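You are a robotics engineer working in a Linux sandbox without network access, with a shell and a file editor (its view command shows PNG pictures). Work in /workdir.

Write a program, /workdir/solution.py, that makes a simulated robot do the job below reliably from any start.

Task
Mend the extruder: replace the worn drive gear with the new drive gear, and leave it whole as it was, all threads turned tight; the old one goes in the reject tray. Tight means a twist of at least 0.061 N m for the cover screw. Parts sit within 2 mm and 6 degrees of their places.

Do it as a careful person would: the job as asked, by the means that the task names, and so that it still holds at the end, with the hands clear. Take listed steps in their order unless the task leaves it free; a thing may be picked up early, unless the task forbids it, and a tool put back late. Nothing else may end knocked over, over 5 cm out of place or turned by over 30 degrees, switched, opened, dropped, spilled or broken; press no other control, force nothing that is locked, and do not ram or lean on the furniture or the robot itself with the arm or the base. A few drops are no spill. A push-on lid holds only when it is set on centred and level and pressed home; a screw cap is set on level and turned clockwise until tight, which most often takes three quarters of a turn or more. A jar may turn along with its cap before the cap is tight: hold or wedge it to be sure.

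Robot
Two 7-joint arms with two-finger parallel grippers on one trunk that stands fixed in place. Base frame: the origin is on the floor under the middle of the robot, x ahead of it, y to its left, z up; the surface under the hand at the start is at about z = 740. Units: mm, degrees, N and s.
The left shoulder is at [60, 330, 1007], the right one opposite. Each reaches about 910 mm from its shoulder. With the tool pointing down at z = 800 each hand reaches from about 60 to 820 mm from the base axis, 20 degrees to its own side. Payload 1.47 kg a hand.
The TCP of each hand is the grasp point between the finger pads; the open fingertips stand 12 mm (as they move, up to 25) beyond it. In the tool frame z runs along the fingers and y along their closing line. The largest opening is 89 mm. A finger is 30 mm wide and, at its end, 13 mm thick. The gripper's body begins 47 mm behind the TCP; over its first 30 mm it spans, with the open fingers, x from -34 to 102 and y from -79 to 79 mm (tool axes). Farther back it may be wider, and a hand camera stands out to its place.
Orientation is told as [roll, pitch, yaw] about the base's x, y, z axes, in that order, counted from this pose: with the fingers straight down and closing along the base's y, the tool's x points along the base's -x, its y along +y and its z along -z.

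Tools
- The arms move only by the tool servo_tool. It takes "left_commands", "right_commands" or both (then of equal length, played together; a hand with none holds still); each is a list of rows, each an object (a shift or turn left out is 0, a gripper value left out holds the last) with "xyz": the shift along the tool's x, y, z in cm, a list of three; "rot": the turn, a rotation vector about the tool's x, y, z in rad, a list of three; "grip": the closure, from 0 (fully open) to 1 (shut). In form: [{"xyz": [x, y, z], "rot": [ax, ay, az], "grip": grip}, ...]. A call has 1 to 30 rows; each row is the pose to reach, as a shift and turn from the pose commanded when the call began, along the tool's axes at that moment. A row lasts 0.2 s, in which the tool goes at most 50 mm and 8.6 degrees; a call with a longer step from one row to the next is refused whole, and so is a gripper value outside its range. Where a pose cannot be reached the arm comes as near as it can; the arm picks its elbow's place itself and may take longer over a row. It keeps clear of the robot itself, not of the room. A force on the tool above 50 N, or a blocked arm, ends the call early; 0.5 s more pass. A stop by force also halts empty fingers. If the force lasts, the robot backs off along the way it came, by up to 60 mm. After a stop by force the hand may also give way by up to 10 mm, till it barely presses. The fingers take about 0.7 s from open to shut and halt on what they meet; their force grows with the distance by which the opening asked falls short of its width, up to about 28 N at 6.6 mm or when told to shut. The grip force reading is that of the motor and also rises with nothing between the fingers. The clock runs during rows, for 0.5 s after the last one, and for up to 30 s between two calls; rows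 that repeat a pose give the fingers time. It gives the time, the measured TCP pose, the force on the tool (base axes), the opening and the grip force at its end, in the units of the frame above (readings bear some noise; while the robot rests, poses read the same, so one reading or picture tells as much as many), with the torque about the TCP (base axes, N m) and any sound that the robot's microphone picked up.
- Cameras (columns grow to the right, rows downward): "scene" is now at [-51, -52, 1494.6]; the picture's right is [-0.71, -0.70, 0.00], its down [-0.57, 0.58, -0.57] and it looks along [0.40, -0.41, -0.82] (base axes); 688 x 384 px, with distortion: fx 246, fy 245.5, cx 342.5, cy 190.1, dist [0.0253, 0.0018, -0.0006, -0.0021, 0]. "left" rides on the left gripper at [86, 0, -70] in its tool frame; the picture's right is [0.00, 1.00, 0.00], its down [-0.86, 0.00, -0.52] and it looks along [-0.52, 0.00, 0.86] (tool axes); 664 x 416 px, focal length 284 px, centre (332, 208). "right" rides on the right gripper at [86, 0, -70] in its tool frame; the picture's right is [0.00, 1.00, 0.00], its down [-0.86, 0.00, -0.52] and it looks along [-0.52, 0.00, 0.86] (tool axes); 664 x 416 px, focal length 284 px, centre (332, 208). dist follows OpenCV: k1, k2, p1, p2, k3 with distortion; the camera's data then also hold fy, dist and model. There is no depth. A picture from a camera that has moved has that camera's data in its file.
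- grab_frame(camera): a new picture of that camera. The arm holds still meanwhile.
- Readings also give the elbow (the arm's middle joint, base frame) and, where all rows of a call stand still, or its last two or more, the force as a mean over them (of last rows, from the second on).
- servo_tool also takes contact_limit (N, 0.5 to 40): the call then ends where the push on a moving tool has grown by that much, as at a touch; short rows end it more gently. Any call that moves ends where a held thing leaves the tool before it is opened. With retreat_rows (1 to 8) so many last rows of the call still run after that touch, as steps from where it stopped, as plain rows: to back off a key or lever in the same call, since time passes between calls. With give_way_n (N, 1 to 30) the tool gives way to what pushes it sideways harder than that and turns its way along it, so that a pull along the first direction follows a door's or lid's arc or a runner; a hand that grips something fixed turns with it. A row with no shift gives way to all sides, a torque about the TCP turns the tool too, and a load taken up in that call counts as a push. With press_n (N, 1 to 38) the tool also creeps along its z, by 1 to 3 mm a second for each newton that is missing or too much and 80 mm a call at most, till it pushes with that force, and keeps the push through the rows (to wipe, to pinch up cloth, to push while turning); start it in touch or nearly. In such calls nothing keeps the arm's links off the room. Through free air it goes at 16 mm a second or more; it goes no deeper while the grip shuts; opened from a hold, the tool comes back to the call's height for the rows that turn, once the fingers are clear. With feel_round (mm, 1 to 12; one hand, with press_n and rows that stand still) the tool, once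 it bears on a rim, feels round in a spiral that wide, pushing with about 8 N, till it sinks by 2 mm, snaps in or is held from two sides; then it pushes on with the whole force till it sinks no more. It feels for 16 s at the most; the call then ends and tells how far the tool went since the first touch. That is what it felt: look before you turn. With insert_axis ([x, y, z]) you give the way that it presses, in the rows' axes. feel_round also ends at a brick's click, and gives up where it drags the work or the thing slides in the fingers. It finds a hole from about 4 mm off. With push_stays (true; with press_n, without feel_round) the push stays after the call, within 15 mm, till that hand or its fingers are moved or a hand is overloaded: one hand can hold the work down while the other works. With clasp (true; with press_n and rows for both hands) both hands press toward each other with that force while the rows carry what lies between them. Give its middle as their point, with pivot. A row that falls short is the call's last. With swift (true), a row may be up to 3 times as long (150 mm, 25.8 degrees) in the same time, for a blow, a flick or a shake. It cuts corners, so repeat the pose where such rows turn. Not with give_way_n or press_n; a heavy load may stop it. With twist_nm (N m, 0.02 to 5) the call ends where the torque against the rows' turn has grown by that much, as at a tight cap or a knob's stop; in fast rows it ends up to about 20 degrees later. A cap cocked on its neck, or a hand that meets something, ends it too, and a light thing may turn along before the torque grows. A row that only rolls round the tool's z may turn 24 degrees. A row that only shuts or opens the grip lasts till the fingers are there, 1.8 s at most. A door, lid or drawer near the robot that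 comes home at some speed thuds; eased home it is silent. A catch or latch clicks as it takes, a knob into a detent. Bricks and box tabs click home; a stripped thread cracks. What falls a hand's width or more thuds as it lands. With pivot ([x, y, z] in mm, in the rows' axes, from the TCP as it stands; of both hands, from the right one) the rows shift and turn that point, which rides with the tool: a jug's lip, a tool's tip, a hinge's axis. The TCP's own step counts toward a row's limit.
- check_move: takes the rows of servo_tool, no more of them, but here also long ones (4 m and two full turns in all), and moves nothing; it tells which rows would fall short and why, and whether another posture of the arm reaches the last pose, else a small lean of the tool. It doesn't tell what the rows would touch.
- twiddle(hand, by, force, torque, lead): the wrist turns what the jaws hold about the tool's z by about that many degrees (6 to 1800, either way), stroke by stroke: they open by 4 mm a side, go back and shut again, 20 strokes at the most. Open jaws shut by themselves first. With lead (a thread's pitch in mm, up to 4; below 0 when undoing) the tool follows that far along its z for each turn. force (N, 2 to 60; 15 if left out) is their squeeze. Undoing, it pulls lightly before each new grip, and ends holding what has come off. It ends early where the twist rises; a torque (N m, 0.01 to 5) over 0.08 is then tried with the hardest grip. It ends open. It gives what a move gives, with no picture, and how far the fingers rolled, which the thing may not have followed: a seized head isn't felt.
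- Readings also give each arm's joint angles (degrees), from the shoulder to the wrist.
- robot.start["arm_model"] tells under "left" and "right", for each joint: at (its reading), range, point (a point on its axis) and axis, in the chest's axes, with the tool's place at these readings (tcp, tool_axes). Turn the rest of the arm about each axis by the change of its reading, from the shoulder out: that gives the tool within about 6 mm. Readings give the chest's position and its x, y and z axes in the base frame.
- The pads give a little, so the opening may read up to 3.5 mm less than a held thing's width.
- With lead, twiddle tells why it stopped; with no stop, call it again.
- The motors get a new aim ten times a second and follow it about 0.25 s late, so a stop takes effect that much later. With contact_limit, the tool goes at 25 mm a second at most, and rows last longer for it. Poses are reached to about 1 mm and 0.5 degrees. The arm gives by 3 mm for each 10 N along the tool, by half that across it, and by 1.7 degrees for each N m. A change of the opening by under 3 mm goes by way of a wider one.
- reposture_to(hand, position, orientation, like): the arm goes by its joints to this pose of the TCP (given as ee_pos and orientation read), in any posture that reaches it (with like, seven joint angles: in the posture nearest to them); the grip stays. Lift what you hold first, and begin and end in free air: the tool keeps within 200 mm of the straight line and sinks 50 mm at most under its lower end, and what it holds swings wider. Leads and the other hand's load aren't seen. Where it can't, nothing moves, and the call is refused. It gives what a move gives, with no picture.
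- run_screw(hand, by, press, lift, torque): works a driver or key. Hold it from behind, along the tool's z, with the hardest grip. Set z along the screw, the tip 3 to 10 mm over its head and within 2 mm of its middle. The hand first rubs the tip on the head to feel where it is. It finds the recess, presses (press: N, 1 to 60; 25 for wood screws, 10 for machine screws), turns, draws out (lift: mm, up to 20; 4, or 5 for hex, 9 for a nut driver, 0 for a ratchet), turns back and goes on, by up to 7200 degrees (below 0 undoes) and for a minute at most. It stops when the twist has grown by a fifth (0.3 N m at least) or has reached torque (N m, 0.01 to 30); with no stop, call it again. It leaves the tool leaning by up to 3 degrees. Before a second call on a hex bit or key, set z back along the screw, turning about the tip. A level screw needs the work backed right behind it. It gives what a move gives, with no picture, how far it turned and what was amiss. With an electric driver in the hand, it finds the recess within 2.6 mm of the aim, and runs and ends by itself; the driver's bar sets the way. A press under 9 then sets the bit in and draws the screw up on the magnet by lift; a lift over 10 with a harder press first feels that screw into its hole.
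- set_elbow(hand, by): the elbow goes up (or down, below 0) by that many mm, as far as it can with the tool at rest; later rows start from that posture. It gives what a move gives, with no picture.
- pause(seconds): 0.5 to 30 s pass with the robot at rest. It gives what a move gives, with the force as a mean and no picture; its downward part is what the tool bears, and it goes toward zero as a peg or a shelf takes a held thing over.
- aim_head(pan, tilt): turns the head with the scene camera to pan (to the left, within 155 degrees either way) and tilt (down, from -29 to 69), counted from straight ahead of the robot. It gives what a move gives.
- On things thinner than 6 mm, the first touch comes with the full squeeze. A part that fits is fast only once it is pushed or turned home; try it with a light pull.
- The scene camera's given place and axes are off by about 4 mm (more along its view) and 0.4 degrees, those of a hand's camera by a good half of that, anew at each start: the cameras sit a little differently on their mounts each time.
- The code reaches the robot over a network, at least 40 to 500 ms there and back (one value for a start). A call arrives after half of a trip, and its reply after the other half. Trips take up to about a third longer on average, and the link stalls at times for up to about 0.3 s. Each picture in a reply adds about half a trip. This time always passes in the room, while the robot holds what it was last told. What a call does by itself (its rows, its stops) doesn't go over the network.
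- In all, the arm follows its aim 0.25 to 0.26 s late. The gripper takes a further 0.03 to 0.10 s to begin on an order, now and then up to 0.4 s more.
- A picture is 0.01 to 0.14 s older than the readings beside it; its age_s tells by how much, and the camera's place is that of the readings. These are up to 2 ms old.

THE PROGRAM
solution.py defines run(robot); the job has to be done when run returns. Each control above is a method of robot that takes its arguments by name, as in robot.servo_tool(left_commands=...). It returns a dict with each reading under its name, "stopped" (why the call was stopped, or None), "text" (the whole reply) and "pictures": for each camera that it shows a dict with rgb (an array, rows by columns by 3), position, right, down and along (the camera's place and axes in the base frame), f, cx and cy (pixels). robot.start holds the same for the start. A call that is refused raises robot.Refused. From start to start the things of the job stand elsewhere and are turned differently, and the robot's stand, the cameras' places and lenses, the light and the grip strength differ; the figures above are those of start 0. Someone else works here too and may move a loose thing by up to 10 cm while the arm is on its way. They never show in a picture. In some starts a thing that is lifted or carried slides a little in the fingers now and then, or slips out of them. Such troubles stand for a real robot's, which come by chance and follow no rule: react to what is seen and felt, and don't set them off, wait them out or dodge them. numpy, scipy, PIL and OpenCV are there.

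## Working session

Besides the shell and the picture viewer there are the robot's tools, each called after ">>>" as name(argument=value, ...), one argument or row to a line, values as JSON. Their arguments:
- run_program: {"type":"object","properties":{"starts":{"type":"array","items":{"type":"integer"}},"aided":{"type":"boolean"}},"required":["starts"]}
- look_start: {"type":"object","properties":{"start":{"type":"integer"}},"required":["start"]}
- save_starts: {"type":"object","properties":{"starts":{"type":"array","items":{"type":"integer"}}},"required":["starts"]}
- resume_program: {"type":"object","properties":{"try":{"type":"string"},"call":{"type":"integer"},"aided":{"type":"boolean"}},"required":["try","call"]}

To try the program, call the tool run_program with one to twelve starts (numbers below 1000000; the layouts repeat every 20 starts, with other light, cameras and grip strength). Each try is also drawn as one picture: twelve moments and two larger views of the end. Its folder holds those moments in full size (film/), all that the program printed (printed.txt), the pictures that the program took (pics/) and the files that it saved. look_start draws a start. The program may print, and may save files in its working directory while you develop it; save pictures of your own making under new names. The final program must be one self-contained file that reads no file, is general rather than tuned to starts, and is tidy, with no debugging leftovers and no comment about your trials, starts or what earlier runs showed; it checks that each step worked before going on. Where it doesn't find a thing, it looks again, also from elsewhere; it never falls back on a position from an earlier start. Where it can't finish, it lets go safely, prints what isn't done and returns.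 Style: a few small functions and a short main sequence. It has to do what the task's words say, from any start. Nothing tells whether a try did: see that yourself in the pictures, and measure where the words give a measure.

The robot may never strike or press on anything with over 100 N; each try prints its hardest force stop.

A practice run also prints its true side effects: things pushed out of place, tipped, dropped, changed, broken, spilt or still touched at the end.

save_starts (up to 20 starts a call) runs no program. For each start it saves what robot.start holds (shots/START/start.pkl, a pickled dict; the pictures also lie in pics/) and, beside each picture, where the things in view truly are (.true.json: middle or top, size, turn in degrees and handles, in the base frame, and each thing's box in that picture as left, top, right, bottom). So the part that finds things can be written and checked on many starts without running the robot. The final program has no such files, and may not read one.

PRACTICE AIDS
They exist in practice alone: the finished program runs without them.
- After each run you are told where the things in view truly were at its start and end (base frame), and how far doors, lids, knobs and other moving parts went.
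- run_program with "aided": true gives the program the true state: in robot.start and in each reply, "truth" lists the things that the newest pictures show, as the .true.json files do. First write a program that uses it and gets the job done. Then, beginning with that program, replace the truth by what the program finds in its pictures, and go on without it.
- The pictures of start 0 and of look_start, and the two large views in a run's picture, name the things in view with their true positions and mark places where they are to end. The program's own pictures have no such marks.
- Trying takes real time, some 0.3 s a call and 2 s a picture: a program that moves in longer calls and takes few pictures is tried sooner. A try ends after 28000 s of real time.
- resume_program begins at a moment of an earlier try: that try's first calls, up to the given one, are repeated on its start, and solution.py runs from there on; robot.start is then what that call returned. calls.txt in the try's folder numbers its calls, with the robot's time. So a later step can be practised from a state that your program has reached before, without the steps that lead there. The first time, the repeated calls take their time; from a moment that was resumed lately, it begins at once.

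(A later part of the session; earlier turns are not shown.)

```bash
cd /workdir; cut -c1-260 runs/047_start110/exp.txt; ls runs/045_start110 | head -80 | tr '\n' ' '
```

```text
   truth [('extruder', [491.0, 153.0, 786.0], -93.0), ('cover screw', [512.0, 152.0, 823.0], -111.0)]
651 open [512.0, 151.3, 855.5] [-0.4, -2.1, 87.0] F [-0.1 -0.1 -0. ] M [0.011 0.003 0.002] sd 0.018 Mz [0.0, -0.01, -0.02, -0.01, -0.02, 0.0, -0.01, 0.02, 0.03, -0.01, -0.01, 0.02, -0.02, 0.01, 0.02, 0.04] w 14.0 ff 0.0
663 shut [512.0, 151.2, 855.5] [-0.4, -2.1, 87.0] F [-0.   0.  -0.1] M [-0.005  0.004  0.03 ] sd 0.02 Mz [0.01, 0.04, 0.03, 0.07, 0.0, 0.04, 0.05, 0.01, 0.02, 0.03] w 8.2 ff 20.8
675 roll 4 [512.0, 151.2, 855.5] [-0.4, -2.1, 82.9] F [-0.2  0.1 -0.3] M [ 0.002 -0.009  0.04 ] sd 0.026 Mz [0.02, 0.02, 0.03, 0.04, 0.01, 0.04, 0.05, 0.03, 0.05, 0.11] w 8.2 ff 21.0
688 roll 8 [511.9, 151.3, 855.5] [-0.4, -2.1, 79.1] F [ 0.  -0.4 -0.2] M [0.002 0.001 0.026] sd 0.017 Mz [0.02, 0.04, 0.02, -0.01, 0.03, 0.04, 0.01, 0.05, 0.04, 0.02] w 8.2 ff 21.3
700 roll 12 [512.1, 151.4, 855.7] [0.1, -1.9, 74.8] F [-0.  -0.2 -0.2] M [-0.01   0.007  0.017] sd 0.019 Mz [0.04, 0.02, 0.01, 0.0, 0.01, 0.04, 0.03, 0.04, -0.01, -0.01] w 8.2 ff 20.6
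712 roll 16 [512.1, 151.4, 855.7] [0.3, -2.2, 70.8] F [ 0.5 -0.  -0.4] M [-0.007 -0.014  0.026] sd 0.019 Mz [0.01, 0.04, 0.03, 0.03, 0.0, 0.07, 0.01, 0.02, 0.02, 0.03] w 8.6 ff 21.0
724 roll 20 [512.2, 151.5, 855.8] [0.3, -2.1, 66.9] F [ 0.3 -0.1 -0.2] M [-0.007 -0.005 -0.001] sd 0.019 Mz [-0.03, 0.01, -0.01, 0.03, 0.01, 0.0, -0.03, 0.02, -0.01, 0.0] w 8.6 ff 20.9
736 roll 24 [512.2, 151.5, 855.9] [0.3, -2.1, 62.5] F [ 0.2 -0.2  0.2] M [ 0.008 -0.002 -0.007] sd 0.013 Mz [-0.01, 0.01, -0.02, -0.01, 0.0, 0.01, -0.03, -0.01, 0.01, -0.02] w 8.2 ff 20.6
   truth [('extruder', [491.0, 153.0, 786.0], -93.0), ('cover screw', [512.0, 152.0, 823.0], -112.0)]
748 roll 28 [512.3, 151.7, 855.9] [0.6, -1.7, 58.6] F [ 1.1 -2.5 -0.4] M [-0.046 -0.03  -0.014] sd 0.031 Mz [-0.05, -0.02, -0.04, 0.05, -0.04, -0.03, 0.01, 0.01, 0.01, -0.04] w 8.2 ff 20.9
760 roll 32 [512.3, 151.6, 855.9] [0.9, -2.2, 54.8] F [ 0.7  0.9 -0.1] M [ 0.006 -0.013 -0.015] sd 0.028 Mz [-0.05, 0.05, -0.01, -0.04, -0.01, -0.05, -0.02, 0.01, -0.02, -0.01] w 8.2 ff 21.1
772 roll 36 [512.4, 151.7, 855.9] [0.9, -2.2, 50.7] F [ 0.3  0.3 -0. ] M [-0.015 -0.001 -0.024] sd 0.026 Mz [-0.04, -0.07, -0.01, 0.0, -0.01, -0.01, 0.0, -0.03, 0.0, -0.07] w 7.7 ff 20.8
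784 roll 40 [512.6, 151.9, 855.5] [1.2, -1.8, 46.9] F [0.2 0.6 2.6] M [ 0.002 -0.01  -0.029] sd 0.037 Mz [-0.09, -0.04, 0.01, -0.02, -0.01, -0.07, -0.01, 0.01, -0.08, 0.01] w 7.5 ff 21.1
796 roll 44 [512.4, 151.8, 855.5] [1.0, -1.9, 43.0] F [-0.2 -0.4 -0.1] M [-0.012  0.007  0.008] sd 0.015 Mz [0.0, 0.0, 0.01, 0.02, 0.02, -0.01, -0.01, 0.04, 0.01, 0.0] w 7.5 ff 20.7
808 roll 48 [512.0, 151.3, 855.7] [1.4, -2.0, 38.9] F [ 2.8 -0.4 -0.1] M [-0.014 -0.076  0.042] sd 0.019 Mz [0.01, 0.03, 0.05, 0.06, 0.05, 0.05, 0.01, 0.04, 0.07, 0.05] w 7.1 ff 20.6
   truth [('extruder', [491.0, 153.0, 786.0], -93.0), ('cover screw', [512.0, 152.0, 823.0], -108.0)]
820 roll 52 [512.0, 151.2, 855.7] [1.6, -1.5, 34.9] F [-0.1 -0.2  0.2] M [-0.005 -0.02   0.055] sd 0.023 Mz [0.07, 0.02, 0.07, 0.08, 0.08, 0.04, 0.08, 0.05, 0.04, 0.02] w 7.8 ff 21.2
832 roll 56 [512.1, 151.1, 855.7] [1.6, -1.5, 30.9] F [-0.5  2.5  0.5] M [0.052 0.004 0.037] sd 0.016 Mz [0.02, 0.02, 0.04, 0.06, 0.04, 0.03, 0.05, 0.01, 0.05, 0.05] w 7.8 ff 21.3
844 roll 60 [511.9, 151.1, 855.7] [1.7, -1.5, 26.9] F [-0.4  0.1 -0.4] M [0.003 0.005 0.031] sd 0.021 Mz [0.04, 0.02, 0.01, 0.04, -0.01, 0.02, 0.04, 0.07, 0.03, 0.05] w 8.2 ff 20.5
856 roll 64 [512.2, 151.1, 855.7] [2.0, -1.2, 22.8] F [ 0.7 -0.4  0.4] M [-0.014 -0.018  0.035] sd 0.02 Mz [0.02, 0.04, 0.03, 0.04, 0.01, 0.0, 0.05, 0.04, 0.07, 0.05] w 8.2 ff 21.1
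868 roll 68 [512.3, 151.3, 855.7] [1.8, -1.2, 18.9] F [ 0.6 -0.4 -0.3] M [-0.025 -0.017  0.034] sd 0.014 Mz [0.02, 0.03, 0.04, 0.04, 0.01, 0.03, 0.05, 0.02, 0.06, 0.04] w 8.2 ff 21.0
879 roll 72 [512.3, 151.3, 855.7] [1.8, -1.2, 14.8] F [-0.3  0.4  2.6] M [0.004 0.012 0.012] sd 0.02 Mz [0.04, 0.03, -0.01, 0.01, 0.0, 0.04, -0.01, 0.0, 0.03, -0.01] w 8.2 ff 21.0
   truth [('extruder', [491.0, 153.0, 786.0], -94.0), ('cover screw', [512.0, 152.0, 823.0], -111.0)]
892 open [512.1, 151.3, 854.9] [1.7, -1.2, 14.8] F [-0.7  0.3  0.7] M [-0.012  0.012 -0.004] sd 0.009 Mz [0.01, -0.01, -0.02, 0.0, -0.01, 0.0, 0.0, -0.01, -0.01, 0.01] w 15.5 ff 0.1
   truth [('extruder', [491.0, 153.0, 786.0], -94.0), ('cover screw', [512.0, 152.0, 823.0], -111.0)]
004_lookouts.pkl 007_lookouts.pkl 011_calibrate.pkl 015_calibrate.pkl 019_calibrate.pkl 023_calibrate.pkl 027_track.pkl 031_track.pkl 048_track.pkl 052_track.pkl 069_track.pkl 073_track.pkl 077_track.pkl 092_look_past.pkl 099_track.pkl 103_track.pkl 107_track.pkl 120_look_past.pkl 123_look_past.pkl 134_track.pkl 138_track.pkl 149_look_past.pkl 152_look_past.pkl 167_track.pkl 171_track.pkl 193_track.pkl 197_track.pkl calls.txt film film.png log.txt pics printed.txt solution.py state_let_go.st state_lift_cover.st state_mount_new_gear.st state_refit_cover.st state_scrap_worn_gear.st state_survey.st state_tighten_screw.st state_undo_screw.st 
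```

```bash
cd /workdir; grep -n -i "driver" src/*.py | grep -v z_dev | cut -c1-220; ls runs/045_start110/pics | head -30 | tr '\n' ' '; python - <<'EOF'
import cv2, glob, numpy as np
fs=sorted(glob.glob('/workdir/runs/045_start110/pics/*.png'))
ims=[cv2.imread(f) for f in fs[:8]]
print([ (f.split('/')[-1], i.shape) for f,i in zip(fs,ims)])
ims=[cv2.resize(i,(664,416)) for i in ims][:6]
cv2.imwrite('/workdir/o.png', np.vstack([np.hstack(ims[i:i+2]) for i in (0,2,4)]))
EOF
```

```text
src/a_base.py:218:DRIVER = Model([disc(0, 0, 11, 0, 52, GREY), disc(0, 0, 12, 52, 120, BLUE, [120])], 8, (BLUE, 100, 100, 3000), turn=0)
src/d_bench.py:6:KIT = ["extruder", "tray", "driver", "new gear"]
src/d_bench.py:23:        self.models = {"extruder": CLOSED, "tray": TRAY, "new gear": NEW_GEAR, "driver": DRIVER}
000_left.json 000_left.png 000_right.json 000_right.png 000_scene.json 000_scene.png 005_left.json 005_left.png 009_right.json 009_right.png 014_left.json 014_left.png 019_left.json 019_left.png 024_left.json 024_left.png 029_left.json 029_left.png 035_left.json 035_left.png 039_left.json 039_left.png 062_left.json 062_left.png 066_left.json 066_left.png 085_left.json 085_left.png 090_left.json 090_left.png [('000_left.png', (416, 664, 3)), ('000_right.png', (416, 664, 3)), ('000_scene.png', (384, 688, 3)), ('005_left.png', (416, 664, 3)), ('009_right.png', (416, 664, 3)), ('014_left.png', (416, 664, 3)), ('019_left.png', (416, 664, 3)), ('024_left.png', (416, 664, 3))]
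```

View /workdir/o.png

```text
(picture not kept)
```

```bash
cd /workdir; cat src/d_bench.py
```

```text
# ------------------------------------------------------------------ the workbench

OVER = 160.0
KIT = ["extruder", "tray", "driver", "new gear"]
LOOKOUTS = [("left", 380, 230), ("right", 380, -170), ("right", 430, 20), ("right", 300, -260), ("left", 300, 300)]


class Bench:
    """The two arms, and what is known of the things in front of them.

    Things are known by name: `places` has those that stand by themselves, `mounted` those that sit on
    the extruder, and `lost` those that have to be looked for. The working arm may have a part in a
    `hold`; `grip` is then the measured pose of the hand on that part.
    """

    def __init__(self, robot):
        self.arms = {"right": Arm(robot, "right", hand(330, -480, HOVER, -30)),
                     "left": Arm(robot, "left", hand(330, 320, HOVER, -10))}
        self.arm, self.hold, self.grip, self.lettering = self.arms["right"], None, None, None
        self.board = frame(470, -30, 748)
        self.models = {"extruder": CLOSED, "tray": TRAY, "new gear": NEW_GEAR, "driver": DRIVER}
        self.places, self.mounted, self.lost = {}, {"screw", "cover", "worn gear"}, set(self.models)
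        self.models |= {"cover": COVER, "worn gear": WORN_GEAR}
        self.views, self.tried, self.dice, self.retrying = [], [], np.random.default_rng(0), False

    @property
    def level(self):
        return self.board[2, 3]

    @property
    def holding(self):
        return self.hold is not None and abs(self.arm.opening - self.hold.width) < 2.5

    def over(self, pose):
        return at_height(pose, self.level + OVER)

    def other(self, arm):
        return next(other for other in self.arms.values() if other is not arm)

    def look(self):
        for view in self.views[:-3]:
            view.thin()
        self.views.append(View(self.arm.picture(), self.arm.mount, self.arm.opening, self.board))
        return self.views[-1]

    def record(self, name, place=None, mounted=False, lost=False):
        """Note where a part is now; without a place, it is in the hand or on the extruder."""
        self.places.pop(name, None)
        if place is not None:
            self.places[name] = place
        self.mounted = self.mounted | {name} if mounted else self.mounted - {name}
        self.lost = self.lost | {name} if lost else self.lost - {name}
        self.models["extruder"] = CLOSED if "cover" in self.mounted else OPENED

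    # -------------------------------------------------------------- planning

    def clearance(self, pose, points, ignore=()):
        points = carry(pose, points)
        things = [(FIXTURES, self.board)] + [(self.models[name], place) for name, place in self.places.items()
                                            if name not in ignore and apart(place, pose) < 330]
        return min(model.distance(carry(inv(place), points)) for model, place in things)

    def leeway(self, pose, points, ignore=()):
        """The least clearance on the way straight down to a pose."""
        return min(self.clearance(raised(pose, z), points, ignore) for z in range(0, 64, 12))

    def haul(self, start, goal, points, floor=0, ignore=()):
        """The lowest clear way from one pose to another, not under the floor; None if there is none."""
        def least_height(pose):
            return next((z for z in heights if self.clearance(at_height(pose, z), points, ignore) > 11), None)

        poses, heights = [start] + line(start, goal, 25), [self.level + z for z in (66, 96, 134, 175) if z > floor]
        lowest = [least_height(pose) for pose in poses]
        if None in lowest:
            return None
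        route = []
        for z, legs in itertools.groupby(range(len(poses) - 1), lambda k: max(lowest[k:k + 2])):
            legs = list(legs)
            route += [at_height(poses[legs[0]], z), at_height(poses[legs[-1] + 1], z)]
        return route

    def ease(self, arm, joints, route, partner, enough=-np.inf):
        """How well a posture suits a route, at most 1; it keeps off the other arm and the left wall."""
        wall = max(385, self.board[1, 3] + BOARD_HALF[1] + 65)

        def room(joints, wall):
            bones = arm.bones(joints)
            return min((wall - bones[:, 1].max()) / 10, (norm(bones[:, None] - partner, axis=2).min() - 170) / 40)

        way_in = np.linspace(arm.joints, joints, 7)[1:]
        ease = min(1, *[room(step, max(wall, arm.bones(arm.joints)[:, 1].max() + 6)) for step in way_in])
        for step, posture in arm.rehearse(joints, route):
            ease = min(ease, posture, room(step, wall))
            if ease <= enough:
                break
        return ease

    def easiest(self, choices, resting=True):
        """The easiest out of (arm, plan, route) choices, the earlier preferred, with the posture to begin in."""
        best, most = None, 0.0
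        for arm, plan, route in choices:
            other = self.other(arm)
            partner = other.bones(next(other.postures(other.rest)) if resting else other.joints)
            for joints in arm.postures(route[0]):
                ease = self.ease(arm, joints, route, partner, most + 0.05)
                if ease > most + 0.05:
                    best, most = (arm, plan, route, joints), ease
                if most > 0.9:
                    return best
        if best is None:
            raise NoWay("no arm has a clear way there")
        return best

    def visit(self, arm, poses):
        """Send one arm to the easiest of these poses."""
        arm.rise(self.level + OVER)
        _, pose, _, joints = self.easiest(((arm, pose, [pose]) for pose in poses), resting=False)
        self.arm = arm
        arm.swing(pose, joints)

    def stow(self, arm):
        if apart(arm.pose, arm.rest) > 15:
            self.visit(arm, [arm.rest])

    def begin(self, plans, route_of):
        """Pick an arm and a plan, and bring the open hand to the start of the plan's route."""
        if self.retrying:
            plans = [plans[k] for k in self.dice.permutation(len(plans))]
        routes = ((arm, plan, route_of(arm, plan)) for arm in (self.arm, self.other(self.arm)) for plan in plans)
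        arm, plan, route, joints = self.easiest(choice for choice in routes if choice[2])
        self.stow(self.other(arm))
        self.arm = arm
        arm.rise(self.level + OVER)
        arm.open(89)
        if not arm.calibrated:
            self.calibrate(arm)
            return self.begin(plans, route_of)
        arm.swing(route[0], joints)
        return plan

    # -------------------------------------------------------------- finding things

    def lookouts(self):
        """Pictures of the board from one lookout after the other."""
        for side, x, y in LOOKOUTS:
            arm = self.arms[side]
            if self.views:
                self.stow(self.other(arm))
            self.visit(arm, [hand(x, y, HOVER, heading, 31) for heading in (0, -20, 20)])
            arm.open(89)
            yield arm.picture(), arm.mount, arm.opening

    def survey(self):
        """Find the board, and those of the things that stand on it from the start which are lost."""
        pictures, names = [], [name for name in KIT if name in self.lost]
        self.arms["left"].straighten()
        for picture in self.lookouts():
            pictures.append(picture)
            if len(pictures) < 2:
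                continue
            views = [View(*picture, self.board, inset=70) for picture in pictures]
            board, _ = search(views, BOARD, self.board, 270, 30, 15)
            board, score = search(views, BOARD, board, 30, 6, 4)
            if score > 0.75:
                self.board, self.views = board, [View(*picture, board) for picture in pictures]
                if all([self.spot(self.views, name) for name in names]):
                    return
        for name in self.lost & {"extruder", "tray"}:
            raise Snag(f"the {name} is not to be seen")

    def spot(self, views, name):
        """Look for a thing all over the board. Returns whether it is there."""
        place, score = hunt(views, self.models[name], self.board)
        if score > 0.5:
            self.places[name] = place
            self.lost.discard(name)
        return score > 0.5

    def track(self, name, view=None):
        """Measure a thing anew from where the hand is. Returns how far it was from where it was expected."""
        view, model, before = view or self.look(), self.models[name], self.places[name]
        place, seen = pinpoint(view, model, before)
        if not seen and name in KIT and self.spot([view], name):
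            place, seen = pinpoint(view, model, self.places[name])
        if not seen:
            self.lost.add(name)
            raise Snag(f"the {name} is not where it was")
        self.places[name] = place
        turned = np.radians(norm(rotation_of(inv(before) @ place))) if model.turn else 0
        return apart(before, place) + model.parts[0].box[1] * turned

    def calibrate(self, arm):
        """Learn how the camera sits on the hand, from the extruder as seen from four sides."""
        model, views, guesses = self.models["extruder"], [], []
        for side, lean in ((0, 0), (-90, 40), (90, 40), (155, 0)):
            middle = self.places["extruder"][:3, 3]
            azimuth = arm.azimuth(self.places["extruder"])
            self.visit(arm, [self.over(frame(*middle, azimuth) @ hand(-back, 0, 0, heading, lean * share))
                             for share in (1, 0.7, 0.3) for back in (0, 60) for heading in (side, side * 0.75)])
            views.append(self.look())
            if self.track("extruder", views[-1]) > 22 and guesses:
                raise Snag("the extruder has been moved")
            guesses.append(fit(views[-1:], model, [self.places["extruder"]], (3, 3, 3, 0, 0, 3))[0])
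        place, mount, support = fit(views, model, guesses, (3, 3, 3, 0, 0, 3), (3, 3, 3, 0.3, 0.3, 0.3))
        if support < 0.5:
            raise Snag("the pictures of the extruder disagree")
        arm.mount, arm.calibrated = arm.mount @ mount, True
        if self.lettering is None:
            self.lettering = np.mean([view.shades(view.camera @ inv(view.camera @ mount) @ raised(place, 72), LETTERED)
                                      for view in views], axis=0)
        rise = place[2, 3] - self.level
        self.board = raised(self.board, rise)
        self.places = {name: raised(other, rise) for name, other in self.places.items()} | {"extruder": place}
```

```bash
cd /workdir; cat src/a_base.py
```

```text
"""Swap the extruder's worn drive gear for the new one.

Places of things and poses of hands are 4 x 4 frames in the base frame. A hand's heading points
to the camera's side of the gripper, and its fingers lean towards it. Units: mm, degrees, N.
"""
import contextlib
import itertools

import cv2
import numpy as np
from numpy.linalg import inv, norm
from scipy.optimize import minimize
from scipy.spatial.transform import Rotation


class Snag(Exception):
    """A step has not gone as planned."""


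class NoWay(Snag):
    """Neither arm can go the way that a step needs."""


# ------------------------------------------------------------------ frames

def wrap(angle):
    return (angle + 180.0) % 360.0 - 180.0


def bearing(vector):
    return np.degrees(np.arctan2(vector[1], vector[0]))


def frame(x=0.0, y=0.0, z=0.0, yaw=0.0):
    c, s = np.cos(np.radians(yaw)), np.sin(np.radians(yaw))
    return np.array([[c, -s, 0, x], [s, c, 0, y], [0, 0, 1, z], [0, 0, 0, 1.0]])


def hand(x=0.0, y=0.0, z=0.0, heading=0.0, lean=0.0):
    c, s = np.cos(np.radians(lean)), np.sin(np.radians(lean))
    return frame(x, y, z, heading) @ [[c, 0, s, 0], [0, -1, 0, 0], [s, 0, -c, 0], [0, 0, 0, 1]]


def tipped(by, height):
    """A turn about the y axis at the given height."""
    return frame(z=height) @ nudge(np.array([0, 0, 0, 0, by, 0]))


def nudge(change):
    """The frame of a shift and a rotation vector."""
    result = frame(*change[:3])
    result[:3, :3] = cv2.Rodrigues(np.radians(change[3:]).astype(float))[0]
    return result


def rotation_of(axes):
    return np.degrees(cv2.Rodrigues(axes[:3, :3].copy())[0][:, 0])


def between(start, goal, share):
    way = inv(start) @ goal
    return start @ nudge(np.r_[way[:3, 3], rotation_of(way)] * share)


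def carry(place, points):
    return np.asarray(points, float) @ place[:3, :3].T + place[:3, 3]


def raised(pose, by):
    return frame(z=by) @ pose


def apart(one, other):
    return norm(one[:3, 3] - other[:3, 3])


def at_height(pose, z):
    return raised(pose, z - pose[2, 3])


def line(start, goal, step=40.0):
    """Poses from the start (left out) to the goal, in even steps."""
    count = int(max(apart(start, goal) / step, norm(rotation_of(inv(start) @ goal)) / 7.5)) + 1
    return [between(start, goal, k / count) for k in range(1, count + 1)]


# ------------------------------------------------------------------ shapes

UNSEEN, TAN, GREY, RED, ORANGE, BRASS, BLUE, DULL = range(8)
PASSES_FOR = np.eye(8, dtype=bool)
PASSES_FOR[[TAN, GREY], DULL] = True


def outline(box, round_, spacing):
    """Points round a box or the cylinder in it, seen from above, with their outward normals."""
    middle, half = (box[1:4:2] + box[0:4:2]) / 2, (box[1:4:2] - box[0:4:2]) / 2
    if round_:
        angles = np.linspace(0, 2 * np.pi, max(8, int(2 * np.pi * half[0] / spacing)), endpoint=False)
        normals = np.c_[np.cos(angles), np.sin(angles)]
        return middle + half * normals, normals
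    points, normals = [], []
    for normal in np.array([[1, 0], [0, 1], [-1, 0], [0, -1]]):
        along = half * np.abs(normal[::-1])
        ticks = np.linspace(-1, 1, 3 + int(2 * along.sum() / spacing))[1:-1]
        points.append(middle + half * normal + ticks[:, None] * along)
        normals.append(np.tile(normal, (len(ticks), 1)))
    return np.vstack(points), np.vstack(normals)


def lifted(points, z):
    return np.c_[points, np.broadcast_to(z, len(points))]


def box_ticks(box, spacing):
    return [np.linspace(low, high, 2 + int((high - low) / spacing)) for low, high in box.reshape(3, 2)]


class Part:
    """An upright box (x0, x1, y0, y1, z0, z1) of one colour, or the cylinder that fills it.

    `rims` are the heights of its sharp outlines; a part without a colour is a hole or a marking.
    """

    def __init__(self, box, colour=None, rims=(), round_=False):
        self.box, self.colour, self.rims, self.round = np.array(box, float), colour, rims, round_

    def skin(self, spacing):
        """Points on the top and the sides, kept off the edges; on a cylinder they lie a little inside."""
        inner = self.box + np.array([1, -1] * 3) * np.repeat(np.minimum(np.diff(self.box)[::2] / 4, 3), 2)
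        ticks = box_ticks(inner, spacing)
        ring = outline(inner if self.round else self.box, self.round, spacing)[0]
        top = ring if self.round else np.array(list(itertools.product(*ticks[:2])))
        return np.vstack([lifted(top, self.box[5])] + [lifted(ring, z) for z in ticks[2]])

    def hides(self, points, eye, margin):
        """Which of the points lie behind the part, grown by the margin, as seen from the eye."""
        box, way = self.box + np.outer(margin, [-1, 1] * 3), eye - points + 1e-9
        ends = np.sort([(box[:, 0::2] - points) / way, (box[:, 1::2] - points) / way], axis=0)
        enter, leave = np.maximum(ends[0].max(1), 0), ends[1].min(1)
        if self.round:
            off = points[:, :2] - (box[:, 0:4:2] + box[:, 1:4:2]) / 2
            nearest = np.clip(-(off * way[:, :2]).sum(1) / (way[:, :2] ** 2).sum(1), enter, leave)
            return (enter < leave) & (norm(off + nearest[:, None] * way[:, :2], axis=1) < (box[:, 1] - box[:, 0]) / 2)
        return enter < leave


def box_points(boxes, spacing):
    """Points on the faces of boxes."""
    points = []
    for box in np.array(boxes, float):
        lattice = np.array(list(itertools.product(*box_ticks(box, spacing))))
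        points.append(lattice[np.any((lattice == box[0::2]) | (lattice == box[1::2]), axis=1)])
    return np.vstack(points)


def disc(x, y, radius, z0, z1, colour=None, rims=()):
    return Part((x - radius, x + radius, y - radius, y + radius, z0, z1), colour, rims, round_=True)


class Model:
    """How a thing looks: spots of known colour on it and round its foot, and points on its edges.

    `mark` tells the patch that gives it away: its colour, its height, its least and greatest area.
    `turn` is the angle after which it looks the same again; `slack` tells how it is free to shift and turn.
    """

    def __init__(self, parts, spacing, mark=None, ground=TAN, turn=360, slack=(3, 3, 0, 0, 0, 3)):
        self.parts, self.spacing, self.mark, self.turn, self.slack = parts, spacing, mark, turn, slack
        self.solids = [part for part in parts if part.colour]
        foot = parts[0].box + np.array([-1, 1, -1, 1, 0, 0]) * spacing * 0.7
        groups = [(part.skin(spacing * (0.7 if part.colour == RED else 1)), part.colour) for part in self.solids]
        groups += [(lifted(outline(foot, parts[0].round, spacing)[0], foot[4]), ground)] if ground else []
        self.spots = np.vstack([points for points, _ in groups])
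        self.colours = np.concatenate([np.full(len(points), colour) for points, colour in groups])
        rims = [(*outline(part.box, part.round, 1.5 if part.round else 2.5), z) for part in parts for z in part.rims]
        self.rims = np.vstack([lifted(points, z) for points, _, z in rims])
        self.normals = np.vstack([lifted(normals, 0) for _, normals, _ in rims])
        self.edges = self.rims - 0.15 * self.normals - [0, 0, 0.65]  # bevelled edges show a little inside and below

    def visible(self, points, eye):
        hidden = np.zeros(len(points), bool)
        for part in self.solids:
            depth = np.minimum(points - part.box[0::2], part.box[1::2] - points).min(1)
            hidden |= part.hides(points, eye, np.where(depth > -0.6, -0.05, 0.8)) & ((depth < 1) | (not part.round))
        return ~hidden

    def distance(self, points):
        boxes = np.array([part.box for part in self.solids])
        gaps = np.maximum(boxes[:, 0::2] - points[:, None], points[:, None] - boxes[:, 1::2])
        return np.sqrt((np.maximum(gaps, 0) ** 2).sum(2).min())


def cover_parts(z):
    holes = [disc(x, 21, 2.4, z, z + 9, rims=[z + 9]) for x in (-14.3, 14.3)]
    return [Part((-21, 21, -26, 29, z, z + 9), GREY, [z, z + 9])] + holes


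def gear_model(colour, band=(), slack=(3, 3, 0, 0, 0, 0)):
    parts = [disc(0, 0, 8, 0, 15, colour, [0, *band, 15]), disc(0, 0, 2.6, 0, 15, rims=[0, 15])]
    return Model(parts, 3.5, (colour, 12, 30, 700), None, 0, slack)


BODY = [Part((-59.6, 59.6, -49.6, 49.5, 0, 12), GREY, [12]),
        Part((-21, 21, -21, 21, 12, 52), GREY),
        Part((-27, 27, -12, 12, 12, 32), GREY),
        Part((-21, 21, -26, 29, 52, 56), RED),
        Part((-21, 21, 13, 29, 56, 72), RED, [72]),
        Part((-21, 38, -26, -18.2, 56, 71.6), RED, [71.6])]
SCREW_HEAD = disc(0, 21, 4.25, 81, 86, GREY, [86])
CLOSED = Model(BODY + cover_parts(72) + [SCREW_HEAD], 11, (RED, 62, 60, 4000))
OPENED = Model(BODY + [disc(0, 21, 2.6, 56, 72, rims=[72])], 11, (RED, 62, 60, 5000))
COVER = Model(cover_parts(0), 6)
NEW_GEAR, WORN_GEAR = gear_model(BRASS), gear_model(DULL)
ASKEW = (2, 2, 2, 5, 5, 0)
STRAY_GEARS = {"new gear": [gear_model(BRASS, (), ASKEW)] * 2,
               "worn gear": [gear_model(DULL, (), ASKEW), gear_model(DULL, (5, 11.3), ASKEW)]}
TRAY = Model([Part((-45, 45, -35, 35, 0, 22), ORANGE, [22])], 9, (ORANGE, 15, 1200, 12000), turn=180)
DRIVER = Model([disc(0, 0, 11, 0, 52, GREY), disc(0, 0, 12, 52, 120, BLUE, [120])], 8, (BLUE, 100, 100, 3000), turn=0)
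BARE = Model([Part((-55, 55, -45, 45, -1, 0), TAN, [0])], 2.5, ground=None)
BOARD_HALF = np.array([160, 350])
BOARD = Model([Part((-160, 160, -350, 350, -8, 0), TAN, [0])], 30, ground=GREY, turn=180)
POST = disc(28, -110, 9, 0, 20, GREY, [20])
LEAFLET = [Part((185 + 0.35 * z, 500, -600, 600, z, z + 66), GREY) for z in (0, 66, 132, 198)]
FIXTURES = Model([POST] + LEAFLET, 200)
```

```bash
cd /workdir; cat src/b_vision.py; sed -n 135,230p src/c_arm.py; cat restore.py
```

```text
# ------------------------------------------------------------------ seeing

def tip_reach(opening):
    """How far the fingertips stand beyond the TCP."""
    return np.interp(opening, [0, 8, 18, 27, 40, 53, 71, 89], [24.3, 24.9, 25.3, 25.1, 24.2, 22.2, 18.6, 12.3])


def finger_boxes(opening):
    half, tip = opening / 2, tip_reach(opening)
    one = [(-9, 9, half, half + 7, tip - 20, tip), (-15, 15, half, half + 13, tip - 60, tip - 18),
           (-18, 18, half + 3, half + 26, tip - 75, tip - 45)]
    return np.array(one + [(x0, x1, -y1, -y0, z0, z1) for x0, x1, y0, y1, z0, z1 in one])


CAMERA = np.array([[0, -0.8557, -0.5175, 85.7], [1, 0, 0, 0], [0, -0.5175, 0.8557, -70], [0, 0, 0, 1]])


def board_grid(spacing, inset):
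    ticks = [np.arange(inset - half, half - inset, spacing) for half in BOARD_HALF]
    return np.stack(np.meshgrid(*ticks, 0), -1).reshape(-1, 3)


class View:
    """A hand camera's picture, its pixels sorted by colour; the board serves as the colour standard."""

    def __init__(self, picture, mount, opening, board, inset=15):
        self.image = picture["rgb"].astype(np.float32)
        self.focal, self.centre = picture["f"], np.array([picture["cx"], picture["cy"]])
        self.given = np.eye(4)
        self.given[:3] = np.array([picture[key] for key in ("right", "down", "along", "position")]).T
        self.camera = self.given @ mount
        self.free = np.pad(np.ones(np.array(self.image.shape[:2]) - 6, np.uint8), 3)
        self.colours = self.free
        self.blank(self.given @ inv(CAMERA), finger_boxes(opening))
        self.sort_colours(board, inset)

    def blank(self, place, boxes):
        """Leave out what lies behind these boxes."""
        for box in boxes:
            corners = self.project(carry(place, box_points([box + [-1, 1, -1, 1, -1, 1]], 1000)))
            cv2.fillConvexPoly(self.free, cv2.convexHull(corners.round().astype(np.int32)), 0)
        self.colours = self.colours * self.free

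    def project(self, points, camera=None):
        local = carry(inv(self.camera if camera is None else camera), points)
        return self.centre + self.focal * local[..., :2] / np.maximum(local[..., 2:], 1)

    def pick(self, layer, pixels):
        pixels = np.clip(pixels + 0.5, 0, np.array(layer.shape[1::-1]) - 1).astype(int)
        return layer[pixels[..., 1], pixels[..., 0]]

    def sample(self, layer, points):
        return self.pick(layer, self.project(points))

    def cast(self, pixel, z):
        """The point at a given height that a pixel shows, and the size of the pixel there."""
        ray = self.camera[:3, :3] @ np.r_[(pixel - self.centre) / self.focal, 1]
        depth = (z - self.camera[2, 3]) / min(ray[2], -0.01)
        return self.camera[:3, 3] + depth * ray, depth / self.focal

    def sort_colours(self, board, inset):
        red, green, blue = np.log(cv2.GaussianBlur(self.image, (0, 0), 0.7) + 8).transpose(2, 0, 1)
        tones = np.dstack([red - green, green - blue, (red + green + blue) / 3])
        points = carry(board, board_grid(4, inset))
        samples = self.sample(tones, points)[self.sample(self.free, points) > 0]
        standard = np.median(samples if len(samples) else tones.reshape(-1, 3), 0)
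        redder, yellower, lighter = (tones - standard).transpose(2, 0, 1)
        rules = {RED: (redder > 0.3) & (yellower < 0.15 * redder),
                 BRASS: (yellower > np.where(lighter > 0.45, -0.03, 0.14)) & (yellower > 1.7 * redder),
                 ORANGE: redder > 0.2,
                 BLUE: (redder < -0.35) & (yellower < -0.35),
                 TAN: (redder + yellower > -0.11) & (lighter < 0.45)}
        self.colours = self.free * np.select(list(rules.values()), list(rules), GREY).astype(np.uint8)
        self.tones = tones
        self.smooth = cv2.dilate(np.abs(lighter - cv2.GaussianBlur(lighter, (0, 0), 2.5)), np.ones((5, 5))) < 0.06

    def thin(self):
        """Keep no more than is needed to tell where the board is bare."""
        self.image = self.tones = None

    def patches(self, colour, level, height):
        """Each patch of a colour as the place of a thing that shows it at that height, and its area."""
        _, _, stats, middles = cv2.connectedComponentsWithStats((self.colours == colour).astype(np.uint8))
        for pixels, middle in zip(stats[1:, cv2.CC_STAT_AREA], middles[1:]):
            point, size = self.cast(middle, level + height)
            yield frame(*point[:2], level), pixels * size ** 2

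    def bare(self, points):
        """Whether there is nothing but the smooth board at these points."""
        return np.mean(self.sample(self.colours, points) == TAN) > 0.998 and self.sample(self.smooth, points).all()

    def specks(self):
        """The pixels round which there is something small to be seen."""
        mask = cv2.erode(self.free, np.ones((13, 13)))
        found = cv2.goodFeaturesToTrack(self.tones[..., 2].copy(), 120, 0.001, 8, mask=mask, blockSize=15)
        return [] if found is None else found[:, 0]

    def shades(self, place, points):
        """The brightness on a sheet of points, as a picture."""
        pixels = self.project(carry(place, points)).astype(np.float32)
        return cv2.remap(self.tones, pixels, None, cv2.INTER_LINEAR)[..., 2].copy()

    def contrast(self, pixels, way):
        return norm(self.pick(self.tones, pixels + 1.4 * way) - self.pick(self.tones, pixels - 1.4 * way), axis=2)

    def usable(self, model, place):
        eye = carry(inv(place), self.camera[:3, 3])
        return model.visible(model.rims, eye) & (self.sample(self.free, carry(place, model.edges)) > 0)

    def trace(self, model, place, chosen):
        """The chosen points of the model's edges as pixels, and the directions along and across the edges."""
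        points = model.edges[chosen]
        pixels = self.project(carry(place, points))
        along = self.project(carry(place, points + 0.1 * np.cross(model.normals[chosen], [0, 0, 1]))) - pixels
        along /= norm(along, axis=1, keepdims=True)
        return pixels, along, along[:, ::-1] * [-1, 1]

    def find_edges(self, model, place, reach):
        """Points on the model's edges, where the picture has them, and the edges' normals there."""
        usable = self.usable(model, place)
        points, (pixels, along, across) = model.edges[usable], self.trace(model, place, usable)
        if not len(points):
            return points, pixels, across
        ticks = np.arange(-reach - 1, reach + 1.01, 0.25)
        rungs = [pixels[:, None] + ticks[:, None] * across[:, None] + k * along[:, None] for k in (-0.8, 0, 0.8)]
        profile = sum(cv2.remap(self.image, rung.astype(np.float32), None, cv2.INTER_CUBIC) for rung in rungs) / 3
        slope, ticks = norm(profile[:, 4:] - profile[:, :-4], axis=2), ticks[3:-3]
        before, here, after = slope[:, :-2], slope[:, 1:-1], slope[:, 2:]
        strength = ((here > before) & (here >= after)) * here * np.exp(-0.5 * (ticks / reach) ** 2)
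        offsets = ticks + 0.125 * (before - after) / np.minimum(before - 2 * here + after, -1e-6)
        offset, found = offsets[np.arange(len(points)), strength.argmax(1)], strength.max(1) > 5
        return points[found], (pixels + offset[:, None] * across)[found], across[found]


def likeness(views, model, place, shifts=np.zeros((1, 3))):
    """How well the colours bear out the thing at this place, at most 1; one figure for each shift of it."""
    right, seen, expected = 0, 0, 0
    for view in views:
        visible = model.visible(model.spots, carry(inv(place), view.camera[:3, 3]))
        wanted = model.colours[visible]
        groups = (wanted[:, None] == np.unique(model.colours)).astype(np.float32)
        found = view.sample(view.colours, carry(place, model.spots[visible]) + shifts[:, None])
        right, seen = right + PASSES_FOR[found, wanted] @ groups, seen + (found != UNSEEN) @ groups
        expected = expected + groups.sum(0) / len(views)
    return np.prod((right + 0.1) / np.maximum(seen + 0.1, 0.35 * expected), axis=1) ** (1 / len(expected))


def sharpness(views, model, place, shifts=np.zeros((1, 3))):
    """How clearly the pictures show the thing's edges at this place, at most 1; one figure for each shift of it."""
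    marks = []
    for view in views:
        visible = model.visible(model.rims, carry(inv(place), view.camera[:3, 3]))
        pixels = view.project(carry(place, model.edges[visible]) + shifts[:, None])
        along, across = (view.contrast(pixels, way) for way in view.trace(model, place, visible)[1:])
        free = view.pick(view.free, pixels)
        clear = free * across / (across + along + 0.04)
        marks.append(clear.sum(1) / np.maximum(free.sum(1), 0.7 * visible.sum() + 1))
    return np.mean(marks, axis=0)


def grid(reach, step):
    ticks = np.arange(-(reach // step), reach // step + 1) * step
    return np.stack(np.meshgrid(ticks, ticks, 0), -1).reshape(-1, 3)


def best_of(matches):
    """The match with the highest mark; a match begins with a place and ends with its mark."""
    return max(matches, key=lambda match: match[-1], default=(None, 0.0))


def recognise(views, model, guesses, admit):
    """The best admitted match of the thing's edges and colours near any of the guessed places."""
    shifts, rough, exact = grid(7.5, 1.5), [], []
    for place in guesses:
        if likeness(views, model, place, shifts[::7]).max() > 0.4:
            marks = sharpness(views, model, place, shifts) * likeness(views, model, place, shifts)
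            rough.append((frame(*shifts[marks.argmax()]) @ place, marks.max()))
    rough.sort(key=lambda match: -match[1])
    for place in itertools.islice((place for place, _ in rough if admit(place)), 20):
        place, _, support = fit(views, model, [place] * len(views), model.slack)
        if admit(place):
            exact.append((place, support * (sharpness(views, model, place) * likeness(views, model, place))[0]))
    return best_of(exact)


def sheet(x0, x1, y0, y1, z):
    return np.stack(np.meshgrid(np.arange(x0, x1, 1.25), np.arange(y0, y1, 1.25), z), -1)[:, :, 0]


LETTERED = sheet(-19, 19, -24, 6, 9)


def find_cover(views, lettering, arounds):
    """The best match of the cover, however it leans, by its lettering. Searches level with each given place."""
    def scores(place, points=LETTERED):
        sheets = [view.shades(place, points) for view in views]
        return np.mean([cv2.matchTemplate(shades, lettering, cv2.TM_CCOEFF_NORMED) for shades in sheets], axis=0)

    def mismatch(change, place):
        return -scores(place @ nudge(change * weights))[0, 0]

    area, weights, rough, exact = sheet(-150, 150, -150, 150, 9), np.repeat([1, 3], 3), [], []
    for place in (around @ frame(yaw=yaw) for around in arounds for yaw in range(0, 360, 10)):
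        _, score, _, (column, row) = cv2.minMaxLoc(scores(place, area))
        rough.append((place @ frame(*(area[row, column] - LETTERED[0, 0])), score))
    best, middle = best_of(rough)[0], frame(*LETTERED.mean((0, 1)))
    slopes = (0, 0), (20, 0), (-20, 0), (0, 20), (0, -20)
    tilts = [middle @ nudge(np.r_[0, 0, 0, x, y, 0]) @ inv(middle) for x, y in slopes]
    for place in (best @ turn @ tilt for turn in (frame(), frame(1, -22, 0, 180)) for tilt in tilts):
        found = minimize(mismatch, np.zeros(6), (place,), method="Powell", tol=0.002)
        place, _, support = fit(views, COVER, [place @ nudge(found.x * weights)] * len(views), (2, 2, 2, 4, 4, 2))
        exact.append((place, -found.fun * np.sqrt(support) * (found.fun < -0.7)))
    return best_of(exact)


def search(views, model, around, reach, step, turn):
    """The best match on a level grid of places round a given one, and its likeness."""
    shifts = grid(reach, step)
    turn_step = np.degrees(step / model.parts[0].box[1:4:2].max()) * 1.3
    count = int(min(turn, model.turn / 2) / turn_step + 0.5)
    places = [around @ frame(yaw=k * turn_step) for k in range(-count, count + 1)]
    scores = np.array([likeness(views, model, place, shifts) for place in places])
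    turns, moves = np.nonzero(scores >= scores.max() - 1e-6)
    return frame(*shifts[moves].mean(0)) @ places[turns[len(turns) // 2]], scores.max()


def hunt(views, model, board, margin=15):
    """The best match of the thing anywhere on the board, and its likeness."""
    colour, height, least, most = model.mark
    seeds = [place for view in views for place, area in view.patches(colour, board[2, 3], height)
             if least < area < most and np.all(np.abs(carry(inv(board), place[:3, 3])[:2]) < BOARD_HALF + margin)]
    seeds = [seed for k, seed in enumerate(seeds) if all(apart(seed, other) > model.spacing for other in seeds[:k])]
    matches = [search(views, model, seed, 4 * model.spacing, model.spacing, 180) for seed in seeds]
    return best_of(search(views, model, place, model.spacing, model.spacing / 4, 12) for place, _ in matches)


def fit(views, model, guesses, slack, mount_slack=np.zeros(6)):
    """Lay the model's edges on those in the pictures, within the slack of each shift and turn.

    Takes a guess of the place for each picture. Returns the place, the correction of the camera's
    mount, and the share of the edges that the worst picture bears out.
    """
    slack, cameras = np.r_[slack, mount_slack], [view.camera for view in views]
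    loose, first = np.diag(slack)[slack > 0], guesses[0]
    change, units = np.zeros(len(loose)), np.eye(len(loose))

    def solution(change):
        return first @ nudge((change @ loose)[:6]), nudge((change @ loose)[6:])

    def misfits(change):
        place, mount = solution(change)
        return [((view.project(carry(place, points), camera @ mount) - pixels) * across).sum(1)
                for view, camera, (points, pixels, across) in zip(views, cameras, edges)]

    for reach in (3, 3, 2, 2, 1.5):
        edges = [view.find_edges(model, guess, reach) for view, guess in zip(views, guesses)]
        for tolerance in (4 * reach, reach, reach / 4, reach / 4):
            misfit = np.concatenate(misfits(change))
            slopes = np.array([np.concatenate(misfits(change + 0.01 * unit)) - misfit for unit in units]) / 0.01
            weighted = slopes / (1 + (misfit / tolerance) ** 2)
            change -= np.linalg.solve(weighted @ slopes.T + units, weighted @ misfit + change)
        place, mount = solution(change)
        guesses = [camera @ inv(camera @ mount) @ place for camera in cameras]
    return place, mount, min(np.sum(np.abs(part) < 0.8) / max(view.usable(model, guess).sum(), 15)
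                             for view, guess, part in zip(views, guesses, misfits(change)))


def pinpoint(view, model, around):
    """The exact place of a thing that is about at a given one, and whether the picture bears it out."""
    rough, _ = search([view], model, around, 12, min(3, model.spacing / 3), 6)
    guesses = [around, rough] + [frame(x, y) @ rough for x, y in itertools.product((-1.5, 1.5), repeat=2)]
    place, _, support = best_of(fit([view], model, [guess], model.slack) for guess in guesses)
    return place, support > (0.25 if model.turn else 0.65) and likeness([view], model, place)[0] > 0.72
            if not splits:
                raise
            halfway = (self.joints + joints) / 2
            self.reposture(self.hover(self.links(halfway)[0]), halfway, splits - 1)
            self.reposture(pose, joints, splits - 1)
        if apart(self.pose, pose) > 15:
            raise Snag(f"the {self.side} arm was stopped: {self.reply['stopped']}")

    def links(self, joints):
        """The tool's frame, and the axis of each joint and a point on it."""
        turn, shift, axes, points = np.eye(3), self.chest[:3, 3], [], []
        for point, axis, angle in zip(self.model["point"], self.model["axis"], np.radians(joints - self.model["at"])):
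            axes.append(turn @ axis)
            points.append(turn @ point + shift)
            turn = turn @ cv2.Rodrigues(axis * angle)[0]
            shift = points[-1] - turn @ point
        tool = frame(*(turn @ self.model["tcp"] + shift))
        tool[:3, :3] = turn @ self.model["tool_axes"].T
        return tool, np.array(axes), np.array(points)

    def bones(self, joints):
        """Points along the forearm and the hand."""
        tool, _, points = self.links(joints)
        return np.vstack([np.linspace(points[3], points[4], 4), np.linspace(points[6], tool[:3, 3], 3)])

    def rehearse(self, joints, route):
        """Follow a route in thought, with the least motion of the joints.

        Yields the joint angles and how easy the posture is (1 easy, below 0 impossible).
        """
        for start, goal in zip([self.links(joints)[0]] + route, route):
            for pose in line(start, goal) + [goal]:
                tool, axes, points = self.links(joints)
                rates = np.vstack([np.cross(axes, tool[:3, 3] - points).T / 300, axes.T])
                error = np.r_[(pose - tool)[:3, 3] / 300, np.radians(rotation_of(pose @ inv(tool)))]
                joints = joints + np.degrees(rates.T @ np.linalg.solve(rates @ rates.T + 1e-4 * np.eye(6), error))
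                room = min((joints - self.model["range"][:, 0]).min(), (self.model["range"][:, 1] - joints).min())
                agility = np.sqrt(abs(np.linalg.eigvalsh(rates @ rates.T)[0]))
                yield joints, min((room - 4) / 16, (agility - 0.1) / 0.1, (points[3, 2] - 1080) / 50)

    def postures(self, pose):
        """Joint angles for the hovering pose over a pose, with the elbow swung more and more to a side."""
        azimuth = self.azimuth(pose)
        mirror, roll = self.model["axis"][0, 2], wrap(azimuth - bearing(pose[:, 1]) - 90)
        for swivel in (0, 25, -25, 50, -50):
            for turn in [roll] + [roll - 360 * np.sign(roll)] * int(abs(roll) > 150):
                upright = np.array([mirror * azimuth - swivel, 5, swivel, 95, 0, 90, mirror * turn])
                yield list(self.rehearse(upright, [self.hover(pose)]))[-1][0]
def restore(bench, run, call):
    import glob
    for f in sorted(glob.glob(f'/workdir/runs/{run}/*.pkl')):
        if int(f.split('/')[-1][:3]) > call: break
        d = pickle.load(open(f, 'rb')); p = dict(d['pic']); p['rgb'] = cv2.imdecode(p['rgb'], 1)
        bench.views.append(View(p, d['mount'], d['opening'], d['board'])); bench.views[-1].thin()
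        arm = bench.arm = bench.arms[d['side']]; arm.mount = d['mount']; arm.calibrated = not np.allclose(arm.mount, np.eye(4))
    bench.board, bench.places, bench.mounted, bench.lettering, bench.lost = d['board'], d['places'], d['mounted'], d['lettering'], set()
    bench.models["extruder"] = CLOSED if "cover" in bench.mounted else OPENED
    return d
```

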